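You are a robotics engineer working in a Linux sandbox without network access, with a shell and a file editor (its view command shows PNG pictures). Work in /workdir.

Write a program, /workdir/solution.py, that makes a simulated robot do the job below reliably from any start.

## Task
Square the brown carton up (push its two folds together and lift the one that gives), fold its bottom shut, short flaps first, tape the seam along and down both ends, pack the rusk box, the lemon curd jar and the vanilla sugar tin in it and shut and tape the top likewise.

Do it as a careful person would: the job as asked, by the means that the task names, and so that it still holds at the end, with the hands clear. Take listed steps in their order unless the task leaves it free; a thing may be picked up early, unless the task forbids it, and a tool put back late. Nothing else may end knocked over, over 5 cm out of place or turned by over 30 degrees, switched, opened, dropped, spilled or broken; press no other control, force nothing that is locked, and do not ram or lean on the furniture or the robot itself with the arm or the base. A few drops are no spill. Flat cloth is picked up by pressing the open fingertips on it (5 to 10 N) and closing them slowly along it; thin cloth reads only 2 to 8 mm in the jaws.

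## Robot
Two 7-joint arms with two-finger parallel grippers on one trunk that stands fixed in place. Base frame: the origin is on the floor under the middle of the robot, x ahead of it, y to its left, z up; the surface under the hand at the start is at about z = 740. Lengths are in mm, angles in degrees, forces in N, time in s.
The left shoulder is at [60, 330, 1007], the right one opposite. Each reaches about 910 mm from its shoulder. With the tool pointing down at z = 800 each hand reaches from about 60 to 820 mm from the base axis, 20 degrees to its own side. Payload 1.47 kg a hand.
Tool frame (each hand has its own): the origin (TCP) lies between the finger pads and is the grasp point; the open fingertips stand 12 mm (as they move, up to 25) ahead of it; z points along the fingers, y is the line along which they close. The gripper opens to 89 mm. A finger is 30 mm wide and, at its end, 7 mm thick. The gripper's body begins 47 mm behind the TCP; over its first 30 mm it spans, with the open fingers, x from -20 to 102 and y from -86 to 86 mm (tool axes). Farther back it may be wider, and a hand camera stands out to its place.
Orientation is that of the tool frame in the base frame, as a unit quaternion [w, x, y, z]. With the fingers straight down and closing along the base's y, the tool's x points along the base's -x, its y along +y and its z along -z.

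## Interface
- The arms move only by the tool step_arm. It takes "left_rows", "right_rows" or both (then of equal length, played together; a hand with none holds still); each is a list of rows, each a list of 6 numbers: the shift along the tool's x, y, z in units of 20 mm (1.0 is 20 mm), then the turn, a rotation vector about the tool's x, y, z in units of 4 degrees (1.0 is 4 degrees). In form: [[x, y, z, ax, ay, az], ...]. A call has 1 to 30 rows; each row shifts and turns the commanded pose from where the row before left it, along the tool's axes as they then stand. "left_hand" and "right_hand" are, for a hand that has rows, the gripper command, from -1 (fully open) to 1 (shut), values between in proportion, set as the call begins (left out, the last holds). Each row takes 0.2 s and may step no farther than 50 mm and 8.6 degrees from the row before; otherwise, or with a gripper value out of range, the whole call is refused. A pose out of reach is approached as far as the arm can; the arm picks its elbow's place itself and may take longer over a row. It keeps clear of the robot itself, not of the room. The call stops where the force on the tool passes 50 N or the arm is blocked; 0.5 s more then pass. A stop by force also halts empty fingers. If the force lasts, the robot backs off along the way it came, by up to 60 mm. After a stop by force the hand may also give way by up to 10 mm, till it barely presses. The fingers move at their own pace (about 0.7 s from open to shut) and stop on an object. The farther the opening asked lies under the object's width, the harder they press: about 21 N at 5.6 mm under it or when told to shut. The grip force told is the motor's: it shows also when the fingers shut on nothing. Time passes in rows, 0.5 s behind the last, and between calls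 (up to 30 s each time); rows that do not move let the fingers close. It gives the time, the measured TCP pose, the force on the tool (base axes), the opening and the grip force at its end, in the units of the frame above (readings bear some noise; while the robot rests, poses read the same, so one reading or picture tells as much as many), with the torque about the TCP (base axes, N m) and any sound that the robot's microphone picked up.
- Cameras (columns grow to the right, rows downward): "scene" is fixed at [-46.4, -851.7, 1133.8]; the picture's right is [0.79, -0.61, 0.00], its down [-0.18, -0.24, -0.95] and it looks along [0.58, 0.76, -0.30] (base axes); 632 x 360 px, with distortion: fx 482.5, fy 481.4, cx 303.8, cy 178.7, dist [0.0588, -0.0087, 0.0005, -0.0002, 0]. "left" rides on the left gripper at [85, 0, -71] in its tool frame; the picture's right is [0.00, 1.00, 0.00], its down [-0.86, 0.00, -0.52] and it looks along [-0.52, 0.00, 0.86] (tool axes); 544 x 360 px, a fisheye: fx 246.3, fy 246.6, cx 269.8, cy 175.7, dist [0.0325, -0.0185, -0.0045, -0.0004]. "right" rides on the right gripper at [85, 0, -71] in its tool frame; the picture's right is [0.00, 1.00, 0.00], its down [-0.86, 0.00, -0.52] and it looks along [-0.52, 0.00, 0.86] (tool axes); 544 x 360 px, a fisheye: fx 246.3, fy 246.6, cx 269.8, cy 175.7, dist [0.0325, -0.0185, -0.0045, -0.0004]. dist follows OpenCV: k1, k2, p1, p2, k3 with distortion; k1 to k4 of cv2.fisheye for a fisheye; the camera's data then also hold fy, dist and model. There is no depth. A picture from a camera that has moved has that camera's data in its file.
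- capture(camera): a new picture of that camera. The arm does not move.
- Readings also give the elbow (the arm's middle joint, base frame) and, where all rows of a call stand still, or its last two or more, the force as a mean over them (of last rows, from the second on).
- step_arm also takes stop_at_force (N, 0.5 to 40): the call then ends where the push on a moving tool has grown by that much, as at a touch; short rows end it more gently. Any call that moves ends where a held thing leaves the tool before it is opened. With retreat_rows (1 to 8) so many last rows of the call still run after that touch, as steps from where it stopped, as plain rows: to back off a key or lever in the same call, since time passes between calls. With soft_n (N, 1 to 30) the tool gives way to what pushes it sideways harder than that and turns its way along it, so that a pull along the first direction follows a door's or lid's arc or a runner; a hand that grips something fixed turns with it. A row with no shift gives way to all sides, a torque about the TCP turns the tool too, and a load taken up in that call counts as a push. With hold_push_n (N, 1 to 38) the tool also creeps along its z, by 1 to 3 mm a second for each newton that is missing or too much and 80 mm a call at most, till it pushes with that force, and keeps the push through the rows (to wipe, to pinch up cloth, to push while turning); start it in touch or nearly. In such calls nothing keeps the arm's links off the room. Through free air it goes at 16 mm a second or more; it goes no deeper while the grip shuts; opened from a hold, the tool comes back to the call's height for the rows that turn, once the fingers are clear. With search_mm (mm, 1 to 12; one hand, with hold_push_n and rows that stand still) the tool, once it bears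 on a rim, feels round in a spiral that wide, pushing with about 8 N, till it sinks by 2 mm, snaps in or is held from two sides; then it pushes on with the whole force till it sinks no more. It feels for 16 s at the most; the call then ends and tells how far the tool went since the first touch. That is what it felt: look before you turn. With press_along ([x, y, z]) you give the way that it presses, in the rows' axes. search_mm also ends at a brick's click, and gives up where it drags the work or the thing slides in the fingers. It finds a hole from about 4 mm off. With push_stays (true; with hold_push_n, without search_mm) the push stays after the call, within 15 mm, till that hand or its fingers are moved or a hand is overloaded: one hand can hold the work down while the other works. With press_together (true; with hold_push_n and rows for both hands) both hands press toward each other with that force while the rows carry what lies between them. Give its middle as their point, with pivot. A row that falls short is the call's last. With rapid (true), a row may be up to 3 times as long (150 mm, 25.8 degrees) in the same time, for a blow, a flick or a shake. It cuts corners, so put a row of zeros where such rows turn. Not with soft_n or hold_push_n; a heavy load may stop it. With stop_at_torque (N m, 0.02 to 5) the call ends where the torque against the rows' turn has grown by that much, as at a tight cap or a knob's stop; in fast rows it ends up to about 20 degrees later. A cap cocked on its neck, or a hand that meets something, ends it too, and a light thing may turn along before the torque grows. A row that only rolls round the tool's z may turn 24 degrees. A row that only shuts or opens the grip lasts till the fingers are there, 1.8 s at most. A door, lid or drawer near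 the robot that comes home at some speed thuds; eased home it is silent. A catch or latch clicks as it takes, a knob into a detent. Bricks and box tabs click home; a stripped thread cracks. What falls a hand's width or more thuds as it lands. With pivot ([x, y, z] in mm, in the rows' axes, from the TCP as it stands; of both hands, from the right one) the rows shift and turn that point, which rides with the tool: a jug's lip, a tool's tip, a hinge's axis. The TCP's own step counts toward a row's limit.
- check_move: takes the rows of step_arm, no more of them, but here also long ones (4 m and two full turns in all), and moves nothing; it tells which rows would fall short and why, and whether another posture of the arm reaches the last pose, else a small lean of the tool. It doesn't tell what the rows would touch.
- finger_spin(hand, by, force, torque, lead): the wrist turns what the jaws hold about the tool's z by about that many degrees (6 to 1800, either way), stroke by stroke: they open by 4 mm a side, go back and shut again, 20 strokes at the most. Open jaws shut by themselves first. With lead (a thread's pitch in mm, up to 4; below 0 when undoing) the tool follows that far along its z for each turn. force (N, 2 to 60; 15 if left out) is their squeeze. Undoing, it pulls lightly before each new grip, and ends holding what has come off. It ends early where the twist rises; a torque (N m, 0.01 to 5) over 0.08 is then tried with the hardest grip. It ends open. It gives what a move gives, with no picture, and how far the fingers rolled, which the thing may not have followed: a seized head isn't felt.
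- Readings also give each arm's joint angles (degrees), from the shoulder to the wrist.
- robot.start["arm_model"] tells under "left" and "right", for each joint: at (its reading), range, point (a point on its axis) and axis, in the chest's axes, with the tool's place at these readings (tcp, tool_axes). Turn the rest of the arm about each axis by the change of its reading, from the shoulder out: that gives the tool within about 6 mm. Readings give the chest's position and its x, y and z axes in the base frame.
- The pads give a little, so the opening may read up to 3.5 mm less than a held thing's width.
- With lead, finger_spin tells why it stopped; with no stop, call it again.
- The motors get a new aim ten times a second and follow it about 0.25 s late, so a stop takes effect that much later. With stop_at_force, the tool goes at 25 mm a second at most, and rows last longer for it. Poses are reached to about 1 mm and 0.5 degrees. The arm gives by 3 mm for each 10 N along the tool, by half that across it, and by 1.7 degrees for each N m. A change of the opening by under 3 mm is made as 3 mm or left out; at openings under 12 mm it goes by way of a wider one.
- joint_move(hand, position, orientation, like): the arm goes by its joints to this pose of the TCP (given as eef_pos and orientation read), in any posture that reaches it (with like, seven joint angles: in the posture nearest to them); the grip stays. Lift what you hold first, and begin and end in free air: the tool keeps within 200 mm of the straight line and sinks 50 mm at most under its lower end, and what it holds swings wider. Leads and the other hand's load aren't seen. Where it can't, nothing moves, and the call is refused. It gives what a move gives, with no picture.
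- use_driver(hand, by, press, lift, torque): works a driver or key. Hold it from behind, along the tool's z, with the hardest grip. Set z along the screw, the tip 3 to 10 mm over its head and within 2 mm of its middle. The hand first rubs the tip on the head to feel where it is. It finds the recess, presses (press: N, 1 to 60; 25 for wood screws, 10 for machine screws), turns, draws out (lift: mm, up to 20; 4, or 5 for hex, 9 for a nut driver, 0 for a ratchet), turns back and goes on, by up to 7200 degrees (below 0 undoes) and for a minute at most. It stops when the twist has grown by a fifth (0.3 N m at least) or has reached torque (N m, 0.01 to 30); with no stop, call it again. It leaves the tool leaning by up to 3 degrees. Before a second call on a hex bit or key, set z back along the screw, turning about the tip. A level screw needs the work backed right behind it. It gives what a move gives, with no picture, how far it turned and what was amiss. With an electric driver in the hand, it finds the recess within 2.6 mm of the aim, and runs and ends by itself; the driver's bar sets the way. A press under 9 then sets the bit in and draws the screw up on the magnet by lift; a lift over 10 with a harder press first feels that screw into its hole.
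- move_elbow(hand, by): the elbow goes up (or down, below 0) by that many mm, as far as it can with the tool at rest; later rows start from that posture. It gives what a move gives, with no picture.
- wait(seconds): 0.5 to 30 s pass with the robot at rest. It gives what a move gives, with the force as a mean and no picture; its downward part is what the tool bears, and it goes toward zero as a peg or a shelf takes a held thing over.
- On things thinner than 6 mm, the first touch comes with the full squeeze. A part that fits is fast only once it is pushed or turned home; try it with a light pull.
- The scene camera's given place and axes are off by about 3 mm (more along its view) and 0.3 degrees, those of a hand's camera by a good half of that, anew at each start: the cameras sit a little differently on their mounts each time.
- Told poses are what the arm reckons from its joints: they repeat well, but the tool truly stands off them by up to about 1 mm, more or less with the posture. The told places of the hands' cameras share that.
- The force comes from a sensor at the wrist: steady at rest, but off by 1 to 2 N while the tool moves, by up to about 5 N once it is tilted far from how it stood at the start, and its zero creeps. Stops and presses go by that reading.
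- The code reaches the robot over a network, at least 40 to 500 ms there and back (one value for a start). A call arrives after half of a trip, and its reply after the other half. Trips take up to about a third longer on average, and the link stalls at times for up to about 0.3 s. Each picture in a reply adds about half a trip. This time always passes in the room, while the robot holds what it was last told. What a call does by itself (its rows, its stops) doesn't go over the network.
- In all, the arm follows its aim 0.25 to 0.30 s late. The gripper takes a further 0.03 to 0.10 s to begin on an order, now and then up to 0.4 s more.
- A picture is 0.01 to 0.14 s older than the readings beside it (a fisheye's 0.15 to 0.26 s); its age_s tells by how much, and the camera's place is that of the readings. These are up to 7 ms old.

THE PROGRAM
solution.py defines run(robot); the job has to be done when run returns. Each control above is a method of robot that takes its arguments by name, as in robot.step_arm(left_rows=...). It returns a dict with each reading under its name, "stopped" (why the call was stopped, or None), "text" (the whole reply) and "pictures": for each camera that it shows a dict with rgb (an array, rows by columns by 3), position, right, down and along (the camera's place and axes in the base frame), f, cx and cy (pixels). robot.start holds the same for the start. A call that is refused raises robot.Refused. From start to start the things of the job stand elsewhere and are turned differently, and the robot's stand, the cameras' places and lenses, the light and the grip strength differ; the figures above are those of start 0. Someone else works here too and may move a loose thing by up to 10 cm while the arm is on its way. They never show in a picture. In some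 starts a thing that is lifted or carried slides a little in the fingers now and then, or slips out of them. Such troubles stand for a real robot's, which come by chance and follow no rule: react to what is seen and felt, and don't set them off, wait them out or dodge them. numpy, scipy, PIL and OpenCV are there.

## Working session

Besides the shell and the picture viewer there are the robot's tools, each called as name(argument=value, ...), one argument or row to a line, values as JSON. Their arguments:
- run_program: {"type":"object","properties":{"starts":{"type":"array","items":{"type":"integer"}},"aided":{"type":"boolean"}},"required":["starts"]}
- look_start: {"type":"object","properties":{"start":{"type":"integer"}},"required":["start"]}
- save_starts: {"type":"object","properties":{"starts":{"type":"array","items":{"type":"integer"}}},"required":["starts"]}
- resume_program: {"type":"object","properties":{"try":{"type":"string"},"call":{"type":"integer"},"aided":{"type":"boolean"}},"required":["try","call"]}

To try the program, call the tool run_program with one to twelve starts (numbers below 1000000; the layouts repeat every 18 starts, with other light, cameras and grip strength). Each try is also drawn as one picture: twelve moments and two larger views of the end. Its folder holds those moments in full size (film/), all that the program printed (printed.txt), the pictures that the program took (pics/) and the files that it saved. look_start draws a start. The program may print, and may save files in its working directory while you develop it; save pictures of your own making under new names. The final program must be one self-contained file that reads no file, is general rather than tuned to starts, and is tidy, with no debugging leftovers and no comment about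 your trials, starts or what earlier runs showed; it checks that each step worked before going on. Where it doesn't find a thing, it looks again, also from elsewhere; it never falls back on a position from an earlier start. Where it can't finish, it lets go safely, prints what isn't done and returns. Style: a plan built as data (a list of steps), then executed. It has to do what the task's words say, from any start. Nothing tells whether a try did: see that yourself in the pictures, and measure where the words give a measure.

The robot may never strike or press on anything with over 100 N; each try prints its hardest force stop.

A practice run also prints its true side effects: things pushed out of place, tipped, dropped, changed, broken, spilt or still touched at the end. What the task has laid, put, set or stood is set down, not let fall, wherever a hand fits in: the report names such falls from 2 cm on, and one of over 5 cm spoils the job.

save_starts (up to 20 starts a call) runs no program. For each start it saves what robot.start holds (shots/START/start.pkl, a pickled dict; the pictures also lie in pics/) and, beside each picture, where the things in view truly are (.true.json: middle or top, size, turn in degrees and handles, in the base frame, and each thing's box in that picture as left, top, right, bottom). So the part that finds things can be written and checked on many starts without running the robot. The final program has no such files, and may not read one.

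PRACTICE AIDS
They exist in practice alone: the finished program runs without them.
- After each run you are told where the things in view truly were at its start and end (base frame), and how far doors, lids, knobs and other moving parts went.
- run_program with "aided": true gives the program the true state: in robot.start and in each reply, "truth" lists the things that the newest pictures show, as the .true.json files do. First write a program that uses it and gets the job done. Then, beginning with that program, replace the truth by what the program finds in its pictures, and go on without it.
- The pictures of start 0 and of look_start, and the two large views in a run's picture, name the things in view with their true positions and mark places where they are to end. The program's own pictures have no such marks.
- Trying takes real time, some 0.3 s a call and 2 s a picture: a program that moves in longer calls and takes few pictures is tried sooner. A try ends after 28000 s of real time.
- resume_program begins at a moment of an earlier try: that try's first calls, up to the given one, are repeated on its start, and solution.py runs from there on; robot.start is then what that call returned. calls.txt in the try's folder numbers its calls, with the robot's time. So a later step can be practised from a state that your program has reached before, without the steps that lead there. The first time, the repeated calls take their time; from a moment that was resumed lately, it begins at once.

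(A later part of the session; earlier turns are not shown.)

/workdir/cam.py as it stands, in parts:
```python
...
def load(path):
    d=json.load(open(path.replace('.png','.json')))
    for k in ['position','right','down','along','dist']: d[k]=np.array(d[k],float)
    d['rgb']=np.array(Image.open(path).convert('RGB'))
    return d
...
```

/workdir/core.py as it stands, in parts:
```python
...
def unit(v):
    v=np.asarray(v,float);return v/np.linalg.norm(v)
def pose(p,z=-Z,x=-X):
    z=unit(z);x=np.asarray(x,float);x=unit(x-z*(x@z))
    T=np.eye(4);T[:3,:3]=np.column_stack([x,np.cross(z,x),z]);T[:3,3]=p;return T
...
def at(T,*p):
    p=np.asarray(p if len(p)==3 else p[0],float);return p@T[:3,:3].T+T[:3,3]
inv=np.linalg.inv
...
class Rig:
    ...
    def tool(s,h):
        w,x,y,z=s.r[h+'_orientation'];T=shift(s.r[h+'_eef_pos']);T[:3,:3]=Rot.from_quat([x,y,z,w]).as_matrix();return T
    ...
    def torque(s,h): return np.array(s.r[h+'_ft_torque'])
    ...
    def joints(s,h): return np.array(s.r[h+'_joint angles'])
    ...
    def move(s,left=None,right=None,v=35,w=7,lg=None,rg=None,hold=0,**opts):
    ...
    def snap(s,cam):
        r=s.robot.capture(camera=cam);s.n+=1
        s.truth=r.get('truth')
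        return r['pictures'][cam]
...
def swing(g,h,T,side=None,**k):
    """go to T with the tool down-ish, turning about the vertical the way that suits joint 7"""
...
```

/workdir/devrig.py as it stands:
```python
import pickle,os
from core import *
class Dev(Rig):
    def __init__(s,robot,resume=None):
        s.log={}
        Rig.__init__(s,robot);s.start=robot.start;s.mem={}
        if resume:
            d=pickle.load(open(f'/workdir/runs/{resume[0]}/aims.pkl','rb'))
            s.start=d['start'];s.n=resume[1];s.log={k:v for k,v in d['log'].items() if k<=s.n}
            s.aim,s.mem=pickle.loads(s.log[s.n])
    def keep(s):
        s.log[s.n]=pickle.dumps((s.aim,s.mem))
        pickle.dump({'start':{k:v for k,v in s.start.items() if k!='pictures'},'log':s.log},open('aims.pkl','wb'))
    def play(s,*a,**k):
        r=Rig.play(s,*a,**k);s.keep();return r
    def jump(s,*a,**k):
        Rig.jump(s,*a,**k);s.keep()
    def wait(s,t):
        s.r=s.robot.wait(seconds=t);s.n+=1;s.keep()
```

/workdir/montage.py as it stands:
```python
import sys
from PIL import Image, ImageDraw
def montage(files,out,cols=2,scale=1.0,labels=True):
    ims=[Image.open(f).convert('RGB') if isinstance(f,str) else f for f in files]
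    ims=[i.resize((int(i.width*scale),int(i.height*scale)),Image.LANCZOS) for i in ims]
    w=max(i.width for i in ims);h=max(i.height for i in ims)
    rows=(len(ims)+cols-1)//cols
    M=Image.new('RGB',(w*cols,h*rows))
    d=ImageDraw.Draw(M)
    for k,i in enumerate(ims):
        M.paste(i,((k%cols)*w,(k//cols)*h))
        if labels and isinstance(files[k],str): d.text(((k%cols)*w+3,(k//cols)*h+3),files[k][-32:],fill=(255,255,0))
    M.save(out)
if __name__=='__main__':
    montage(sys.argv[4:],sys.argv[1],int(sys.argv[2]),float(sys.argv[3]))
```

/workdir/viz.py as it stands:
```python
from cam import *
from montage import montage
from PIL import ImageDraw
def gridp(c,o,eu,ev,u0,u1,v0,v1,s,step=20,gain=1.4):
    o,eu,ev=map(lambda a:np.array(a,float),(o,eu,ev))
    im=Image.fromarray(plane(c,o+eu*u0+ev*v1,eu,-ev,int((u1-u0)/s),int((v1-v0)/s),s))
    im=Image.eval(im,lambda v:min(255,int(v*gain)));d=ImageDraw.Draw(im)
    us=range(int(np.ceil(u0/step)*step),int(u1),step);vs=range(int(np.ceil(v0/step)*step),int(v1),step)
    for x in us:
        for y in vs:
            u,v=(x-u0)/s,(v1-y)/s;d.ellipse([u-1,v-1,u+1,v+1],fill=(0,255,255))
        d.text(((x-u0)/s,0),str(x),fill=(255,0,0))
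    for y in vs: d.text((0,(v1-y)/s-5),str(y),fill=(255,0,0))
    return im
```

View /workdir/tmp/m.png

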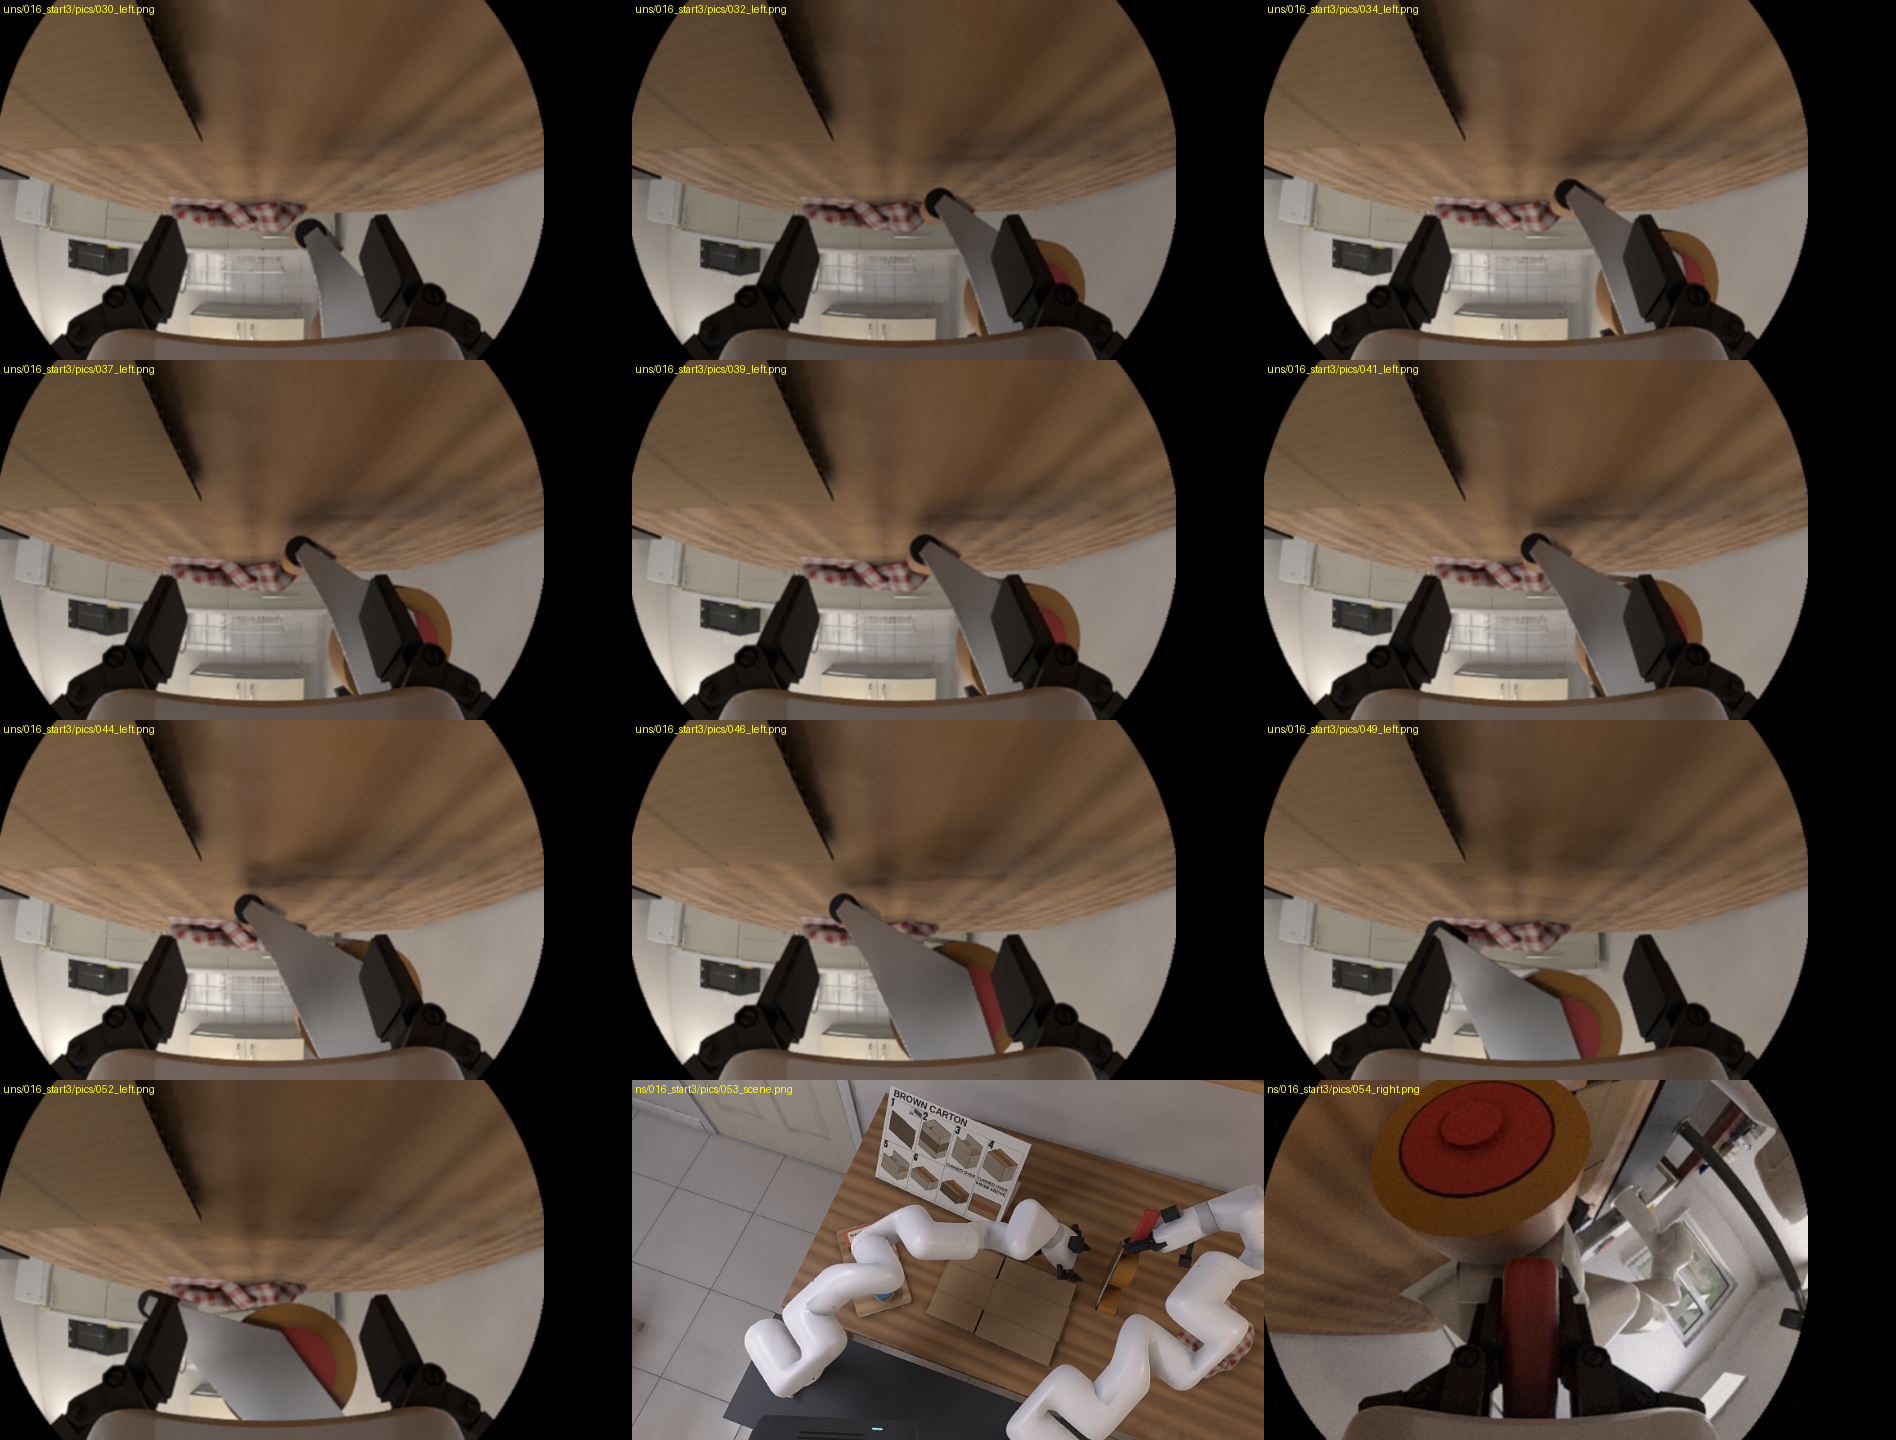

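```bash
cd /workdir; cat > solution.py <<'E'
import sys,time; sys.path.insert(0,'/workdir')
from devrig import *
from kin import Arm
def run(robot):
    g=Dev(robot,('015_start3',17));H=g.mem['H']
    def st(tag=''):
        g.snap('left');print('   ',tag,g.torque('right'),[(t['name'],t['centre'],t['yaw'],t['tilt']) for t in g.truth if 'tape' in t['name']],at(g.tool('right')@inv(H),-141.5,50.5,0).round())
    def gun(p,d,phi):
        d=unit(d);a=np.radians(phi);x=-(Z*np.cos(a)+d*np.sin(a))
        return pose(p,np.cross(Z,d),x)@H
    g.move(right=gun([500,-400,800],-X,0),v=20,w=5)
    g.move(left=swing(g,'left',pose([460,-100,1000],-Z,Y)))
    g.move(left=pose([460,-310,815],[0,-.8,-1],Y),v=25);print(g.joints('left'),g.joints('right'))
    g.move(right=gun([500,-400,770],-X,-20),v=20,w=5);st('near')
    g.move(right=gun([500,-400,745],-X,-20),v=2,stop_at_force=4);st('touch')
    z=at(g.tool('right')@inv(H),0,0,0)[2];print(z)
    for x in [495,485,470,450,420]:
        g.move(right=gun([x,-400,z-2],-X,-20),v=3,hold=0);st(x)
    g.move(right=gun([390,-400,z+20],-X,-20),v=3);st('lift')
    g.move(right=gun([370,-400,z+40],-X,-45),v=3,w=3);st('tip')
    g.snap('scene')
E
```

```text
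(no output)
```

resume_program(
  try="015_start3",
  call=17,
  aided=true,
)

```text
start 3: the program ran to its end; ended at 77 s after 23 calls; force stops 0; side effects: tape gun is still touched; picture: runs/017_start3/film.png
truly, at the start (base frame, mm): brown carton middle [421.0, -54.0, 742.0], turned -94.0 degrees; rusk box middle [457.0, 310.0, 770.0], turned -50.0 degrees; brown carton inside top [376.0, -51.0, 818.0], turned -94.0 degrees; lemon curd jar middle [379.0, 264.0, 772.0], turned -53.0 degrees; vanilla sugar tin middle [319.0, 193.0, 770.0], turned -53.0 degrees; brown carton back wall middle [411.0, -204.0, 751.0], turned to 178.0 degrees (shut 90.0, open 0.0); brown carton back top flap middle [499.0, -209.0, 751.0], turned to 0.0 degrees (shut 90.0, open 0.0); brown carton front top flap middle [509.0, -60.0, 742.0], turned to 0.0 degrees (shut 90.0, open 0.0); brown carton left wall middle [423.0, -19.0, 748.0], turned to 2.0 degrees (shut 90.0, open 0.0); brown carton left top flap middle [508.0, -25.0, 748.0], turned to 0.0 degrees (shut 90.0, open 0.0); brown carton back bottom flap middle [322.0, -198.0, 751.0], turned to 0.0 degrees (shut 90.0, open 0.0); gift board middle [385.0, 256.0, 745.0], turned -53.0 degrees; brown carton front bottom flap middle [332.0, -48.0, 742.0], turned to 0.0 degrees (shut 90.0, open 0.0); brown carton left bottom flap middle [338.0, -13.0, 748.0], turned to 0.0 degrees (shut 90.0, open 0.0); red tape gun middle [416.0, -454.0, 769.0], turned 15.0 degrees; carton leaflet middle [736.0, 146.0, 873.0], turned -97.0 degrees
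truly, at the end (base frame, mm): brown carton inside top [376.0, -51.0, 818.0], turned -94.0 degrees; vanilla sugar tin middle [319.0, 193.0, 770.0], turned -53.0 degrees; red tape gun middle [507.0, -400.0, 856.0], turned -179.0 degrees; brown carton back top flap middle [499.0, -209.0, 751.0], turned to 0.0 degrees (shut 90.0, open 0.0); brown carton back wall middle [411.0, -204.0, 751.0], turned to 178.0 degrees (shut 90.0, open 0.0); brown carton back bottom flap middle [322.0, -198.0, 751.0], turned to 0.0 degrees (shut 90.0, open 0.0); brown carton left top flap middle [508.0, -25.0, 748.0], turned to 0.0 degrees (shut 90.0, open 0.0); brown carton front bottom flap middle [332.0, -48.0, 742.0], turned to 0.0 degrees (shut 90.0, open 0.0); brown carton left wall middle [423.0, -19.0, 748.0], turned to 2.0 degrees (shut 90.0, open 0.0); brown carton left bottom flap middle [338.0, -13.0, 748.0], turned to 0.0 degrees (shut 90.0, open 0.0); checked napkin middle [525.0, -694.0, 758.0], its own corners [[562.0, -661.0, 741.0], [621.0, -752.0, 741.0], [537.0, -791.0, 741.0], [395.0, -585.0, 741.0]], 28% lying open
truly, parts that move: brown carton back wall turns from 90 (shut) to 0 (open) degrees: 178 at the start, 178 to 178 on the way, 178 at the end; brown carton back top flap turns from 90 (shut) to 0 (open) degrees: 0 at the start, 0 to 0 on the way, 0 at the end; brown carton front top flap turns from 90 (shut) to 0 (open) degrees: 0 at the start, 0 to 0 on the way, 0 at the end; brown carton left wall turns from 90 (shut) to 0 (open) degrees: 2 at the start, 2 to 2 on the way, 2 at the end; brown carton left top flap turns from 90 (shut) to 0 (open) degrees: 0 at the start, 0 to 0 on the way, 0 at the end; brown carton back bottom flap turns from 90 (shut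) to 0 (open) degrees: 0 at the start, 0 to 0 on the way, 0 at the end; brown carton front bottom flap turns from 90 (shut) to 0 (open) degrees: 0 at the start, 0 to 0 on the way, 0 at the end; brown carton left bottom flap turns from 90 (shut) to 0 (open) degrees: 0 at the start, 0 to 0 on the way, 0 at the end
#18 t38.3  r:[531.2, -398.2, 997.4] F[0.5, -1.0, -4.5] w22.0  
#19 t45.0  l:[443.4, -0.2, 1013.5] F[-0.5, 0.3, -0.4] w88.9  
#20 t47.7  l:[460.3, -99.8, 998.2] F[-0.3, 0.3, -0.4] w88.9  
#21 t51.0  l:[459.8, -309.3, 812.6] F[-0.7, 0.5, -0.5] w88.9  
[ 33.7  54.5  29.   82.3   8.4  17.9 128.1] [ 17.9  18.8 -52.  101.4  49.   96.5  46.3]
#22 t52.9  r:[597.3, -399.0, 944.4] F[0.1, -0.2, -4.9] w22.0  
    near [0.07 0.05 0.01] [('red tape gun', [596.0, -400.0, 888.0], -179.0, 90)] [ 596. -400.  887.]
#24 t56.6  r:[597.8, -399.4, 924.3] F[0.4, -0.6, -4.3] w22.0 stopped in row 13 (right hand): the force on the tool changed by as mu 
    touch [0.11 0.1  0.02] [('red tape gun', [596.0, -400.0, 867.0], -179.0, 90)] [ 596. -400.  867.]
751.1848015590017
#26 t58.0  r:[593.4, -398.2, 923.9] F[0.3, -0.8, -0.8] w22.0  
    495 [ 0.14  0.34 -0.02] [('red tape gun', [591.0, -400.0, 867.0], -177.0, 89)] [ 591. -400.  866.]
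#28 t59.9  r:[582.8, -398.1, 923.8] F[-0.3, -0.7, -0.8] w22.0  
    485 [ 0.12  0.44 -0.03] [('red tape gun', [580.0, -400.0, 867.0], -177.0, 89)] [ 580. -400.  866.]
#30 t61.9  r:[567.7, -398.2, 923.6] F[0.1, -0.1, -0.5] w22.0  
    470 [ 0.19  0.38 -0.07] [('red tape gun', [565.0, -400.0, 867.0], -177.0, 89)] [ 566. -400.  866.]
#32 t64.4  r:[547.7, -399.2, 923.6] F[0.6, -0.7, 0.5] w22.0  
    450 [0.19 0.5  0.  ] [('red tape gun', [545.0, -400.0, 866.0], -177.0, 89)] [ 545. -401.  866.]
#34 t67.5  r:[518.0, -399.3, 923.4] F[0.5, -0.5, 0.8] w22.0  
    420 [ 0.15  0.47 -0.03] [('red tape gun', [516.0, -401.0, 866.0], -177.0, 89)] [ 516. -401.  866.]
#36 t71.1  r:[489.0, -398.9, 944.5] F[-0.1, -0.7, -5.1] w22.0  
    lift [ 0.15  0.02 -0.04] [('red tape gun', [487.0, -401.0, 887.0], -177.0, 89)] [ 488. -400.  887.]
#38 t76.2  r:[533.2, -399.0, 906.7] F[-0.3, -0.7, -5.1] w22.0  
    tip [ 0.12 -0.08 -0.07] [('red tape gun', [507.0, -400.0, 856.0], -179.0, 90)] [ 507. -400.  855.]
```

```bash
cd /workdir; python - <<'E'
from viz import *
import glob
fs=sorted(glob.glob('runs/017_start3/pics/0[2-9]*left.png'))
ims=[gridp(load(f),(0,-372,740),(1,0,0),(0,0,1),340,560,-30,100,0.4,20,1.6) for f in fs]
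montage(ims,'tmp/m.png',3)
E
```

```text
(no output)
```

View /workdir/tmp/m.png

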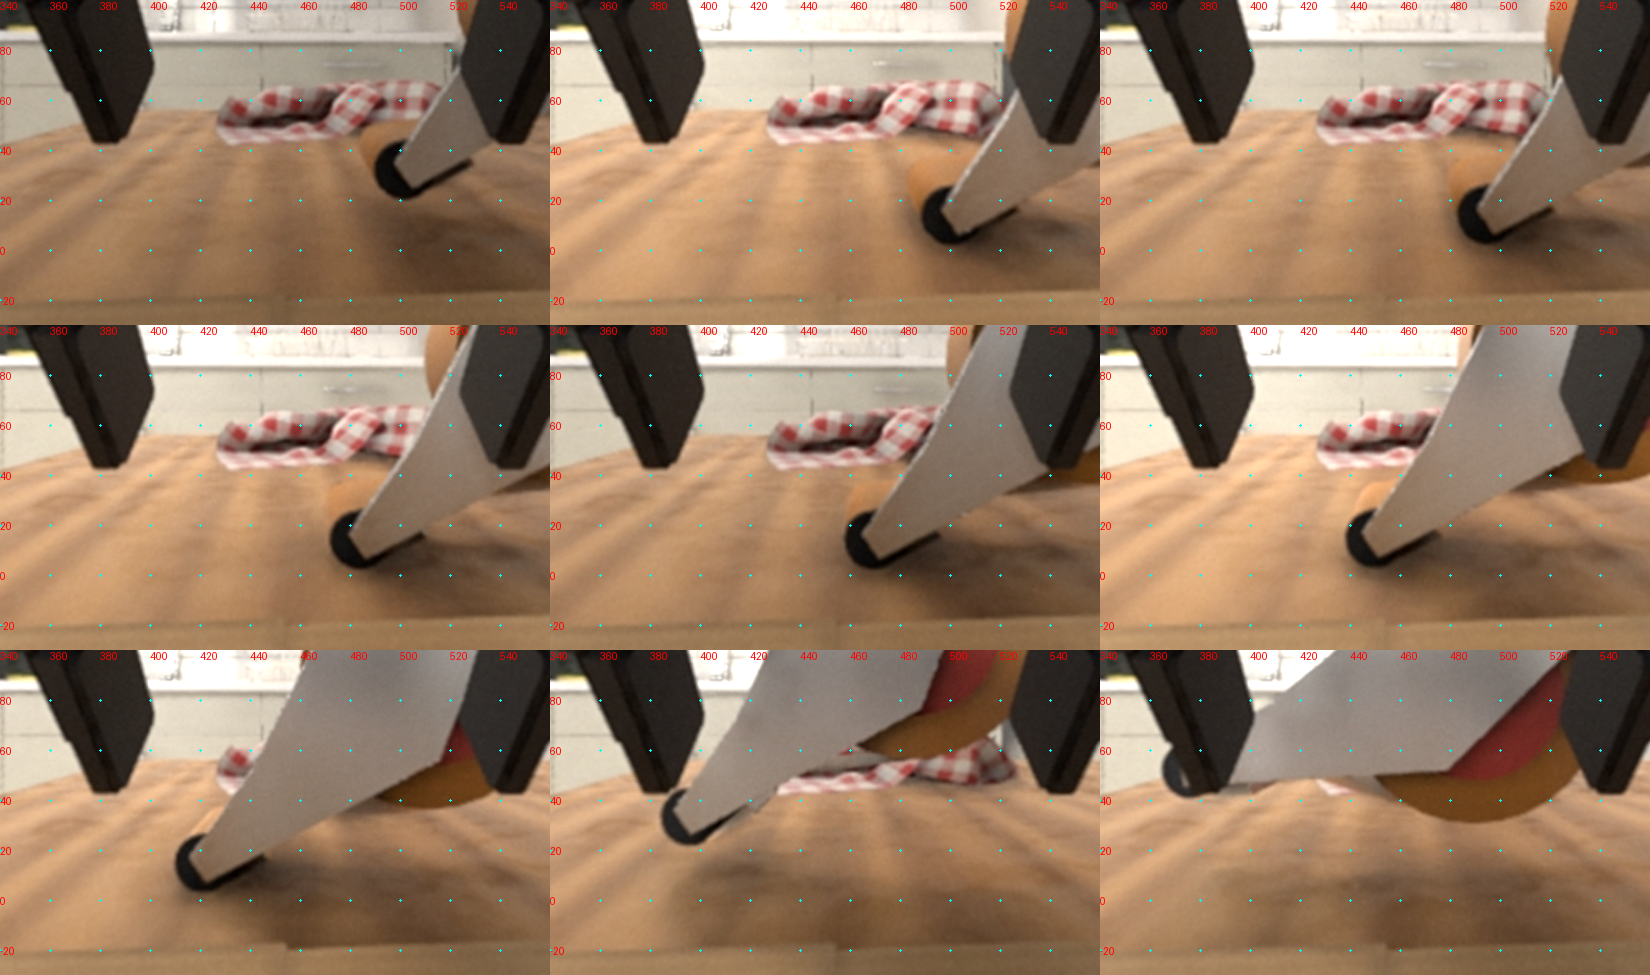

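```bash
cd /workdir; cat > solution.py <<'E'
import sys,time; sys.path.insert(0,'/workdir')
from devrig import *
from kin import Arm
def run(robot):
    g=Dev(robot,('015_start3',17));H=g.mem['H']
    def st(tag=''):
        g.snap('left');print('   ',tag,g.torque('right'),[(t['name'],t['centre'],t['yaw'],t['tilt']) for t in g.truth if 'tape' in t['name'] or t['name']=='brown carton back wall'],at(g.tool('right')@inv(H),0,0,0).round(1))
    def gun(p,d,phi):
        d=unit(d);a=np.radians(phi);x=-(Z*np.cos(a)+d*np.sin(a))
        return pose(p,np.cross(Z,d),x)@H
    y=-200;ph=10
    g.move(right=gun([480,y,800],-X,ph),v=20,w=5)
    g.move(left=swing(g,'left',pose([430,50,1000],-Z,Y)))
    g.move(left=pose([430,y+95,825],[0,-.8,-1],Y),v=25);print(g.joints('left'),g.joints('right'))
    g.move(right=gun([480,y,775],-X,ph),v=20,w=5);st('near')
    g.move(right=gun([480,y,745],-X,ph),v=2,stop_at_force=6);st('touch')
    z=at(g.tool('right')@inv(H),0,0,0)[2];print(z)
    g.move(right=gun([480,y,z-3],-X,ph),hold=5)
    for x in [475,465,450,430,400]:
        g.move(right=gun([x,y,z-3],-X,ph),v=3,hold=0);st(x)
    g.move(right=gun([380,y,z+20],-X,ph),v=3);st('lift')
    g.move(right=gun([360,y,z+40],-X,-30),v=3,w=3);st('tip')
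    g.snap('scene')
E
```

```text
(no output)
```

resume_program(
  try="015_start3",
  call=17,
  aided=true,
)

```text
start 3: the program crashed; ended at 53 s after 6 calls; force stops 0; side effects: tape gun is still touched; picture: runs/018_start3/film.png
truly, at the start (base frame, mm): brown carton middle [421.0, -54.0, 742.0], turned -94.0 degrees; rusk box middle [457.0, 310.0, 770.0], turned -50.0 degrees; brown carton inside top [376.0, -51.0, 818.0], turned -94.0 degrees; lemon curd jar middle [379.0, 264.0, 772.0], turned -53.0 degrees; vanilla sugar tin middle [319.0, 193.0, 770.0], turned -53.0 degrees; brown carton back wall middle [411.0, -204.0, 751.0], turned to 178.0 degrees (shut 90.0, open 0.0); brown carton back top flap middle [499.0, -209.0, 751.0], turned to 0.0 degrees (shut 90.0, open 0.0); brown carton front top flap middle [509.0, -60.0, 742.0], turned to 0.0 degrees (shut 90.0, open 0.0); brown carton left wall middle [423.0, -19.0, 748.0], turned to 2.0 degrees (shut 90.0, open 0.0); brown carton left top flap middle [508.0, -25.0, 748.0], turned to 0.0 degrees (shut 90.0, open 0.0); brown carton back bottom flap middle [322.0, -198.0, 751.0], turned to 0.0 degrees (shut 90.0, open 0.0); gift board middle [385.0, 256.0, 745.0], turned -53.0 degrees; brown carton front bottom flap middle [332.0, -48.0, 742.0], turned to 0.0 degrees (shut 90.0, open 0.0); brown carton left bottom flap middle [338.0, -13.0, 748.0], turned to 0.0 degrees (shut 90.0, open 0.0); red tape gun middle [416.0, -454.0, 769.0], turned 15.0 degrees; carton leaflet middle [736.0, 146.0, 873.0], turned -97.0 degrees
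truly, at the end (base frame, mm): brown carton inside top [376.0, -51.0, 818.0], turned -94.0 degrees; lemon curd jar middle [379.0, 264.0, 772.0], turned -53.0 degrees; vanilla sugar tin middle [319.0, 193.0, 770.0], turned -53.0 degrees; red tape gun middle [505.0, -200.0, 925.0], turned -5.0 degrees; brown carton left wall middle [423.0, -19.0, 748.0], turned to 2.0 degrees (shut 90.0, open 0.0); brown carton front top flap middle [509.0, -60.0, 742.0], turned to 0.0 degrees (shut 90.0, open 0.0); brown carton back wall middle [411.0, -204.0, 751.0], turned to 178.0 degrees (shut 90.0, open 0.0); brown carton left top flap middle [508.0, -25.0, 748.0], turned to 0.0 degrees (shut 90.0, open 0.0); brown carton front bottom flap middle [332.0, -48.0, 742.0], turned to 0.0 degrees (shut 90.0, open 0.0); brown carton back top flap middle [499.0, -209.0, 751.0], turned to 0.0 degrees (shut 90.0, open 0.0); brown carton left bottom flap middle [338.0, -13.0, 748.0], turned to 0.0 degrees (shut 90.0, open 0.0); brown carton back bottom flap middle [322.0, -198.0, 751.0], turned to 0.0 degrees (shut 90.0, open 0.0); gift board middle [385.0, 256.0, 745.0], turned -53.0 degrees; carton leaflet middle [736.0, 146.0, 873.0], turned -97.0 degrees
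truly, parts that move: brown carton back wall turns from 90 (shut) to 0 (open) degrees: 178 at the start, 178 to 178 on the way, 178 at the end; brown carton back top flap turns from 90 (shut) to 0 (open) degrees: 0 at the start, 0 to 0 on the way, 0 at the end; brown carton front top flap turns from 90 (shut) to 0 (open) degrees: 0 at the start, 0 to 0 on the way, 0 at the end; brown carton left wall turns from 90 (shut) to 0 (open) degrees: 2 at the start, 2 to 2 on the way, 2 at the end; brown carton left top flap turns from 90 (shut) to 0 (open) degrees: 0 at the start, 0 to 0 on the way, 0 at the end; brown carton back bottom flap turns from 90 (shut) to 0 (open) degrees: 0 at the start, 0 to 0 on the way, 0 at the end; brown carton front bottom flap turns from 90 (shut) to 0 (open) degrees: 0 at the start, 0 to 0 on the way, 0 at the end; brown carton left bottom flap turns from 90 (shut) to 0 (open) degrees: 0 at the start, 0 to 0 on the way, 0 at the end
#18 t39.1  r:[477.7, -198.7, 1000.7] F[-0.3, -0.3, -5.2] w22.0  
#19 t45.8  l:[420.8, 112.4, 1013.2] F[-0.7, 0.6, -0.9] w88.9  
#20 t48.5  l:[429.7, 49.7, 998.7] F[-0.3, 0.4, -0.3] w88.9  
#21 t51.3  l:[429.8, -105.1, 823.0] F[-0.5, 0.7, -0.3] w88.9  
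[ -0.9  30.8  49.6 125.7  42.    9.4  89. ] [ 38.5 -17.3 -36.5 135.8  41.6  54.5  64.2]
#22 t52.4  r:[478.0, -198.9, 975.0] F[0.1, -0.4, -5.3] w22.0  
Traceback (most recent call last):
  File "solution.py", line 15, in run
    g.move(right=gun([480,y,775],-X,ph),v=20,w=5);st('near')
                                                  ~~^^^^^^^^
  File "solution.py", line 7, in st
    g.snap('left');print('   ',tag,g.torque('right'),[(t['name'],t['centre'],t['yaw'],t['tilt']) for t in g.truth if 'tape' in t['name'] or t['name']=='brown carton back wall'],at(g.tool('right')@inv(H),0,0,0).round(1))
                                                                             ~^^^^^^^
KeyError: 'yaw'
```

```bash
cd /workdir; sed -i "s/t\['yaw'\],t\['tilt'\]/t.get('yaw'),t.get('tilt')/" solution.py
```

```text
(no output)
```

resume_program(
  try="015_start3",
  call=17,
  aided=true,
)

```text
start 3: the program ran to its end; ended at 82 s after 25 calls; force stops 0; side effects: tape gun is still touched; picture: runs/019_start3/film.png
truly, at the start (base frame, mm): brown carton middle [421.0, -54.0, 742.0], turned -94.0 degrees; rusk box middle [457.0, 310.0, 770.0], turned -50.0 degrees; brown carton inside top [376.0, -51.0, 818.0], turned -94.0 degrees; lemon curd jar middle [379.0, 264.0, 772.0], turned -53.0 degrees; vanilla sugar tin middle [319.0, 193.0, 770.0], turned -53.0 degrees; brown carton back wall middle [411.0, -204.0, 751.0], turned to 178.0 degrees (shut 90.0, open 0.0); brown carton back top flap middle [499.0, -209.0, 751.0], turned to 0.0 degrees (shut 90.0, open 0.0); brown carton front top flap middle [509.0, -60.0, 742.0], turned to 0.0 degrees (shut 90.0, open 0.0); brown carton left wall middle [423.0, -19.0, 748.0], turned to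 2.0 degrees (shut 90.0, open 0.0); brown carton left top flap middle [508.0, -25.0, 748.0], turned to 0.0 degrees (shut 90.0, open 0.0); brown carton back bottom flap middle [322.0, -198.0, 751.0], turned to 0.0 degrees (shut 90.0, open 0.0); gift board middle [385.0, 256.0, 745.0], turned -53.0 degrees; brown carton front bottom flap middle [332.0, -48.0, 742.0], turned to 0.0 degrees (shut 90.0, open 0.0); brown carton left bottom flap middle [338.0, -13.0, 748.0], turned to 0.0 degrees (shut 90.0, open 0.0); red tape gun middle [416.0, -454.0, 769.0], turned 15.0 degrees; carton leaflet middle [736.0, 146.0, 873.0], turned -97.0 degrees
truly, at the end (base frame, mm): brown carton inside top [376.0, -51.0, 819.0], turned -94.0 degrees; lemon curd jar middle [379.0, 264.0, 772.0], turned -53.0 degrees; vanilla sugar tin middle [319.0, 193.0, 770.0], turned -53.0 degrees; red tape gun middle [474.0, -200.0, 901.0], turned -179.0 degrees; brown carton left wall middle [423.0, -19.0, 748.0], turned to 2.0 degrees (shut 90.0, open 0.0); brown carton front top flap middle [509.0, -60.0, 742.0], turned to 0.0 degrees (shut 90.0, open 0.0); brown carton back wall middle [411.0, -204.0, 751.0], turned to 178.0 degrees (shut 90.0, open 0.0); brown carton left top flap middle [508.0, -25.0, 748.0], turned to 0.0 degrees (shut 90.0, open 0.0); brown carton front bottom flap middle [332.0, -48.0, 742.0], turned to -0.0 degrees (shut 90.0, open 0.0); brown carton back top flap middle [499.0, -209.0, 751.0], turned to 0.4 degrees (shut 90.0, open 0.0); brown carton left bottom flap middle [338.0, -13.0, 748.0], turned to 0.0 degrees (shut 90.0, open 0.0); brown carton back bottom flap middle [322.0, -198.0, 751.0], turned to 0.0 degrees (shut 90.0, open 0.0); gift board middle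 [385.0, 256.0, 745.0], turned -53.0 degrees; carton leaflet middle [736.0, 146.0, 873.0], turned -97.0 degrees
truly, parts that move: brown carton back wall turns from 90 (shut) to 0 (open) degrees: 178 at the start, 178 to 178 on the way, 178 at the end; brown carton back top flap turns from 90 (shut) to 0 (open) degrees: 0 at the start, 0 to 0.4 on the way, 0.4 at the end; brown carton front top flap turns from 90 (shut) to 0 (open) degrees: 0 at the start, 0 to 0 on the way, 0 at the end; brown carton left wall turns from 90 (shut) to 0 (open) degrees: 2 at the start, 2 to 2 on the way, 2 at the end; brown carton left top flap turns from 90 (shut) to 0 (open) degrees: 0 at the start, 0 to 0 on the way, 0 at the end; brown carton back bottom flap turns from 90 (shut) to 0 (open) degrees: 0 at the start, 0 to 0 on the way, 0 at the end; brown carton front bottom flap turns from 90 (shut) to 0 (open) degrees: 0 at the start, 0 to 0 on the way, -0 at the end; brown carton left bottom flap turns from 90 (shut) to 0 (open) degrees: 0 at the start, 0 to 0 on the way, 0 at the end
 w88.9  
#20 t48.5  l:[429.9, 49.2, 998.0] F[0.1, 0.2, -0.5] w88.9  
#21 t51.6  l:[430.2, -105.2, 823.0] F[-1.1, 0.6, -0.2] w88.9  
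[ -0.3  30.6  49.  125.5  42.4   9.7  88.5] [ 38.5 -17.2 -36.5 135.8  41.6  54.5  64.2]
#22 t52.8  r:[478.2, -199.2, 974.7] F[0.1, -0.5, -4.7] w22.0  
    near [0.09 0.17 0.  ] [('red tape gun', [505.0, -200.0, 924.0], -5.0, 89), ('brown carton back wall', [411.0, -204.0, 751.0], None, None)] [ 482.  -201.1  775.9]
#24 t55.8  r:[477.9, -199.4, 962.6] F[-0.2, -0.8, -3.0] w22.0 stopped in row 10 (right hand): the force on the tool changed by as mu 
    touch [ 0.05  0.15 -0.02] [('red tape gun', [505.0, -201.0, 912.0], -5.0, 89), ('brown carton back wall', [411.0, -204.0, 750.0], None, None)] [ 481.7 -201.3  763.8]
763.759114985671
#26 t58.0  r:[478.3, -199.2, 962.7] F[0.0, -1.3, 1.9] w22.0  
#27 t59.2  r:[474.0, -198.9, 962.3] F[0.8, -0.9, 2.4] w22.0  
    475 [0.16 0.04 0.02] [('red tape gun', [501.0, -200.0, 912.0], -3.0, 89), ('brown carton back wall', [411.0, -204.0, 749.0], None, None)] [ 477.  -199.   763.4]
#29 t61.1  r:[463.9, -199.2, 962.7] F[1.0, -0.7, 2.4] w22.0  
    465 [ 0.11 -0.01  0.02] [('red tape gun', [491.0, -200.0, 912.0], -3.0, 89), ('brown carton back wall', [411.0, -204.0, 749.0], None, None)] [ 466.9 -199.3  763.8]
#31 t63.2  r:[448.7, -199.2, 962.5] F[1.0, -0.5, 2.1] w22.0  
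    450 [0.17 0.   0.02] [('red tape gun', [476.0, -200.0, 912.0], -2.0, 90), ('brown carton back wall', [411.0, -204.0, 749.0], None, None)] [ 451.4 -199.1  763.6]
#33 t65.6  r:[428.2, -199.2, 962.6] F[0.7, -1.1, 2.1] w22.0  
    430 [0.19 0.02 0.  ] [('red tape gun', [455.0, -200.0, 912.0], -3.0, 89), ('brown carton back wall', [411.0, -204.0, 749.0], None, None)] [ 431.2 -199.3  763.7]
#35 t68.6  r:[398.4, -199.5, 962.3] F[0.9, -1.1, 2.0] w22.0  
    400 [ 0.17 -0.02  0.01] [('red tape gun', [425.0, -200.0, 912.0], -3.0, 89), ('brown carton back wall', [411.0, -204.0, 749.0], None, None)] [ 401.4 -199.6  763.4]
#37 t71.9  r:[377.7, -198.7, 982.4] F[0.1, -0.6, -5.0] w22.0  
    lift [0.13 0.18 0.03] [('red tape gun', [404.0, -200.0, 932.0], -4.0, 89), ('brown carton back wall', [411.0, -204.0, 751.0], None, None)] [ 379.3 -199.2  783.5]
#39 t79.0  r:[462.9, -198.7, 962.8] F[-0.3, -1.0, -5.1] w22.0  
#40 t81.3  r:[485.8, -199.5, 956.8] F[-0.1, -0.8, -5.0] w22.0  
    tip [ 0.13 -0.02 -0.06] [('red tape gun', [474.0, -200.0, 901.0], -179.0, 90), ('brown carton back wall', [411.0, -204.0, 751.0], None, None)] [ 360.4 -199.2  802.5]
```

```bash
cd /workdir; python - <<'E'
from viz import *
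import glob
fs=sorted(glob.glob('runs/019_start3/pics/0[2-9]*left.png'))
ims=[gridp(load(f),(0,-172,740),(1,0,0),(0,0,1),320,540,-30,100,0.4,20,1.6) for f in fs]
montage(ims,'tmp/m.png',3)
E
```

```text
(no output)
```

View /workdir/tmp/m.png

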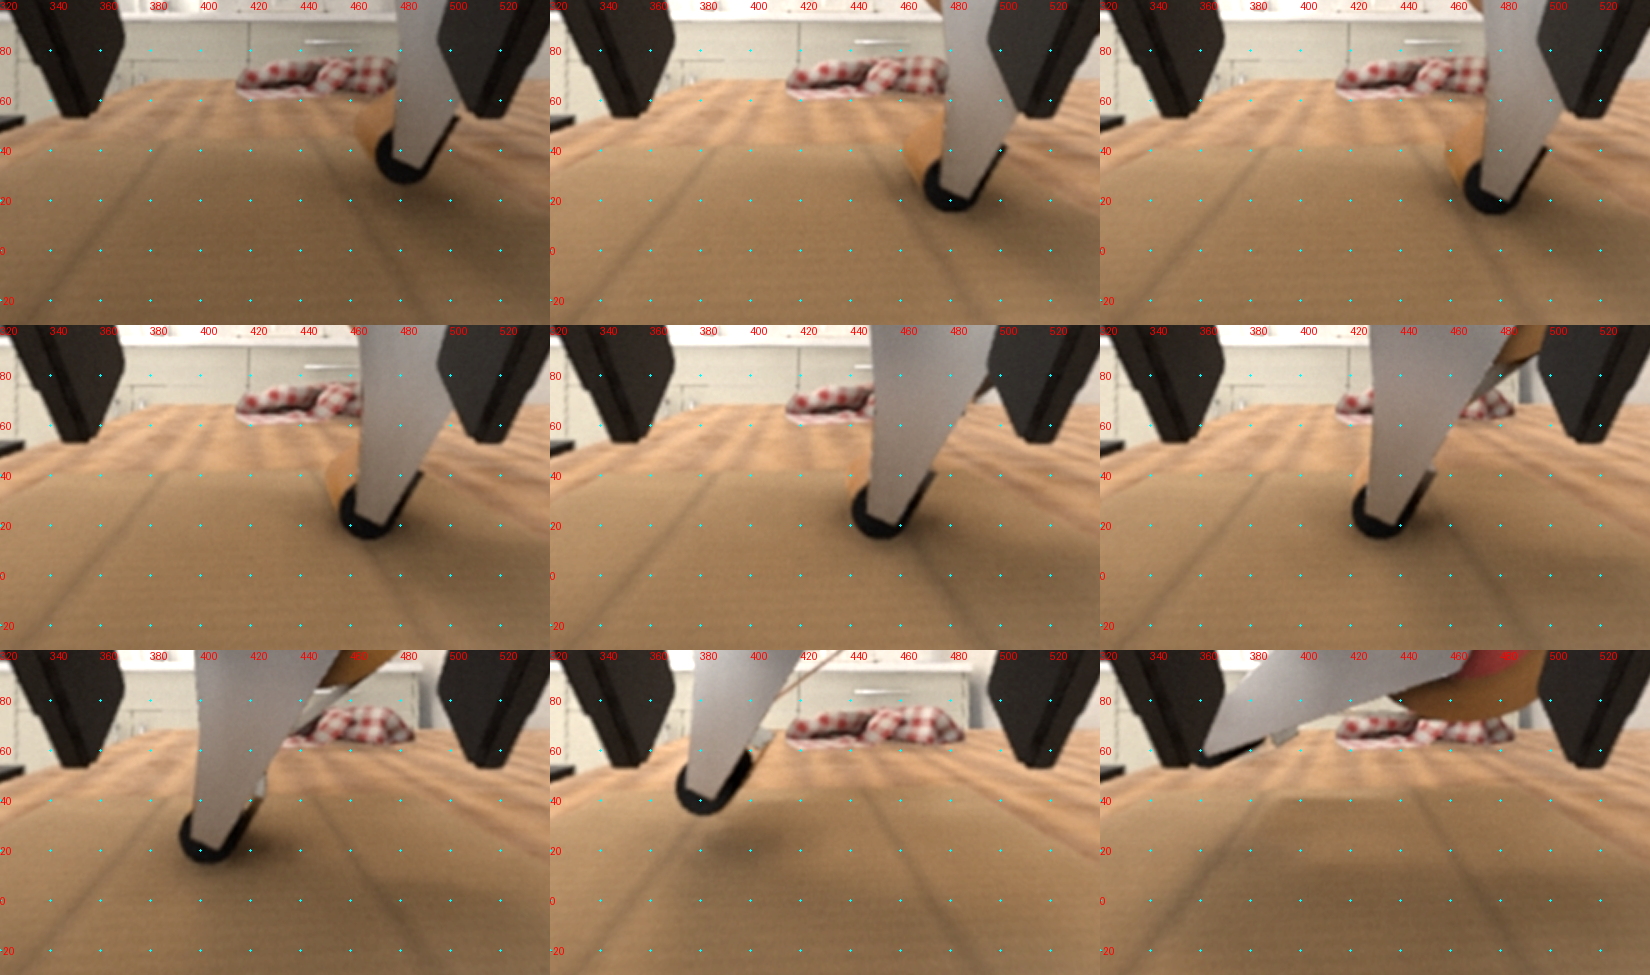

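```bash
cd /workdir; cat > solution.py <<'E'
import sys,time; sys.path.insert(0,'/workdir')
from devrig import *
from kin import Arm
def run(robot):
    g=Dev(robot,('015_start3',17));H=g.mem['H']
    def st(tag=''):
        g.snap('left');print('   ',tag,g.torque('right'),[(t['name'],t['centre'],t.get('yaw')) for t in g.truth if 'tape' in t['name'] or t['name']=='brown carton back wall'],at(g.tool('right')@inv(H),0,0,0).round(1))
    def gun(p,d,phi):
        d=unit(d);a=np.radians(phi);x=-(Z*np.cos(a)+d*np.sin(a))
        return pose(p,np.cross(Z,d),x)@H
    y=-19;ph=10
    g.move(left=swing(g,'left',pose([430,250,1000],-Z,Y)))
    g.move(left=pose([430,y+110,850],[0,-.7,-1],Y),v=25);print(g.joints('left'),g.joints('right'))
    g.move(right=gun([440,y,800],-X,ph),v=20,w=5)
    g.move(right=gun([440,y,775],-X,ph),v=20,w=5)
    g.move(right=gun([440,y,745],-X,ph),v=2,stop_at_force=6)
    z=at(g.tool('right')@inv(H),0,0,0)[2];print(z)
    g.move(right=gun([440,y,z-8],-X,ph),hold=5);st()
    for x in [435,425,410,380]:
        g.move(right=gun([x,y,z-8],-X,ph),v=3,hold=0);st(x)
    g.move(right=gun([370,y,z+20],-X,ph),v=3);st('lift')
    g.move(right=gun([440,y,z+20],-X,50),v=10)
    g.move(right=gun([440,y,z-5],-X,50),v=3,hold=3);st('50')
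    g.move(right=gun([400,y,z-5],-X,50),v=3);st('50')
    g.move(right=gun([380,y,z+20],-X,50),v=3);st('50')
    g.snap('scene')
E
```

```text
(no output)
```

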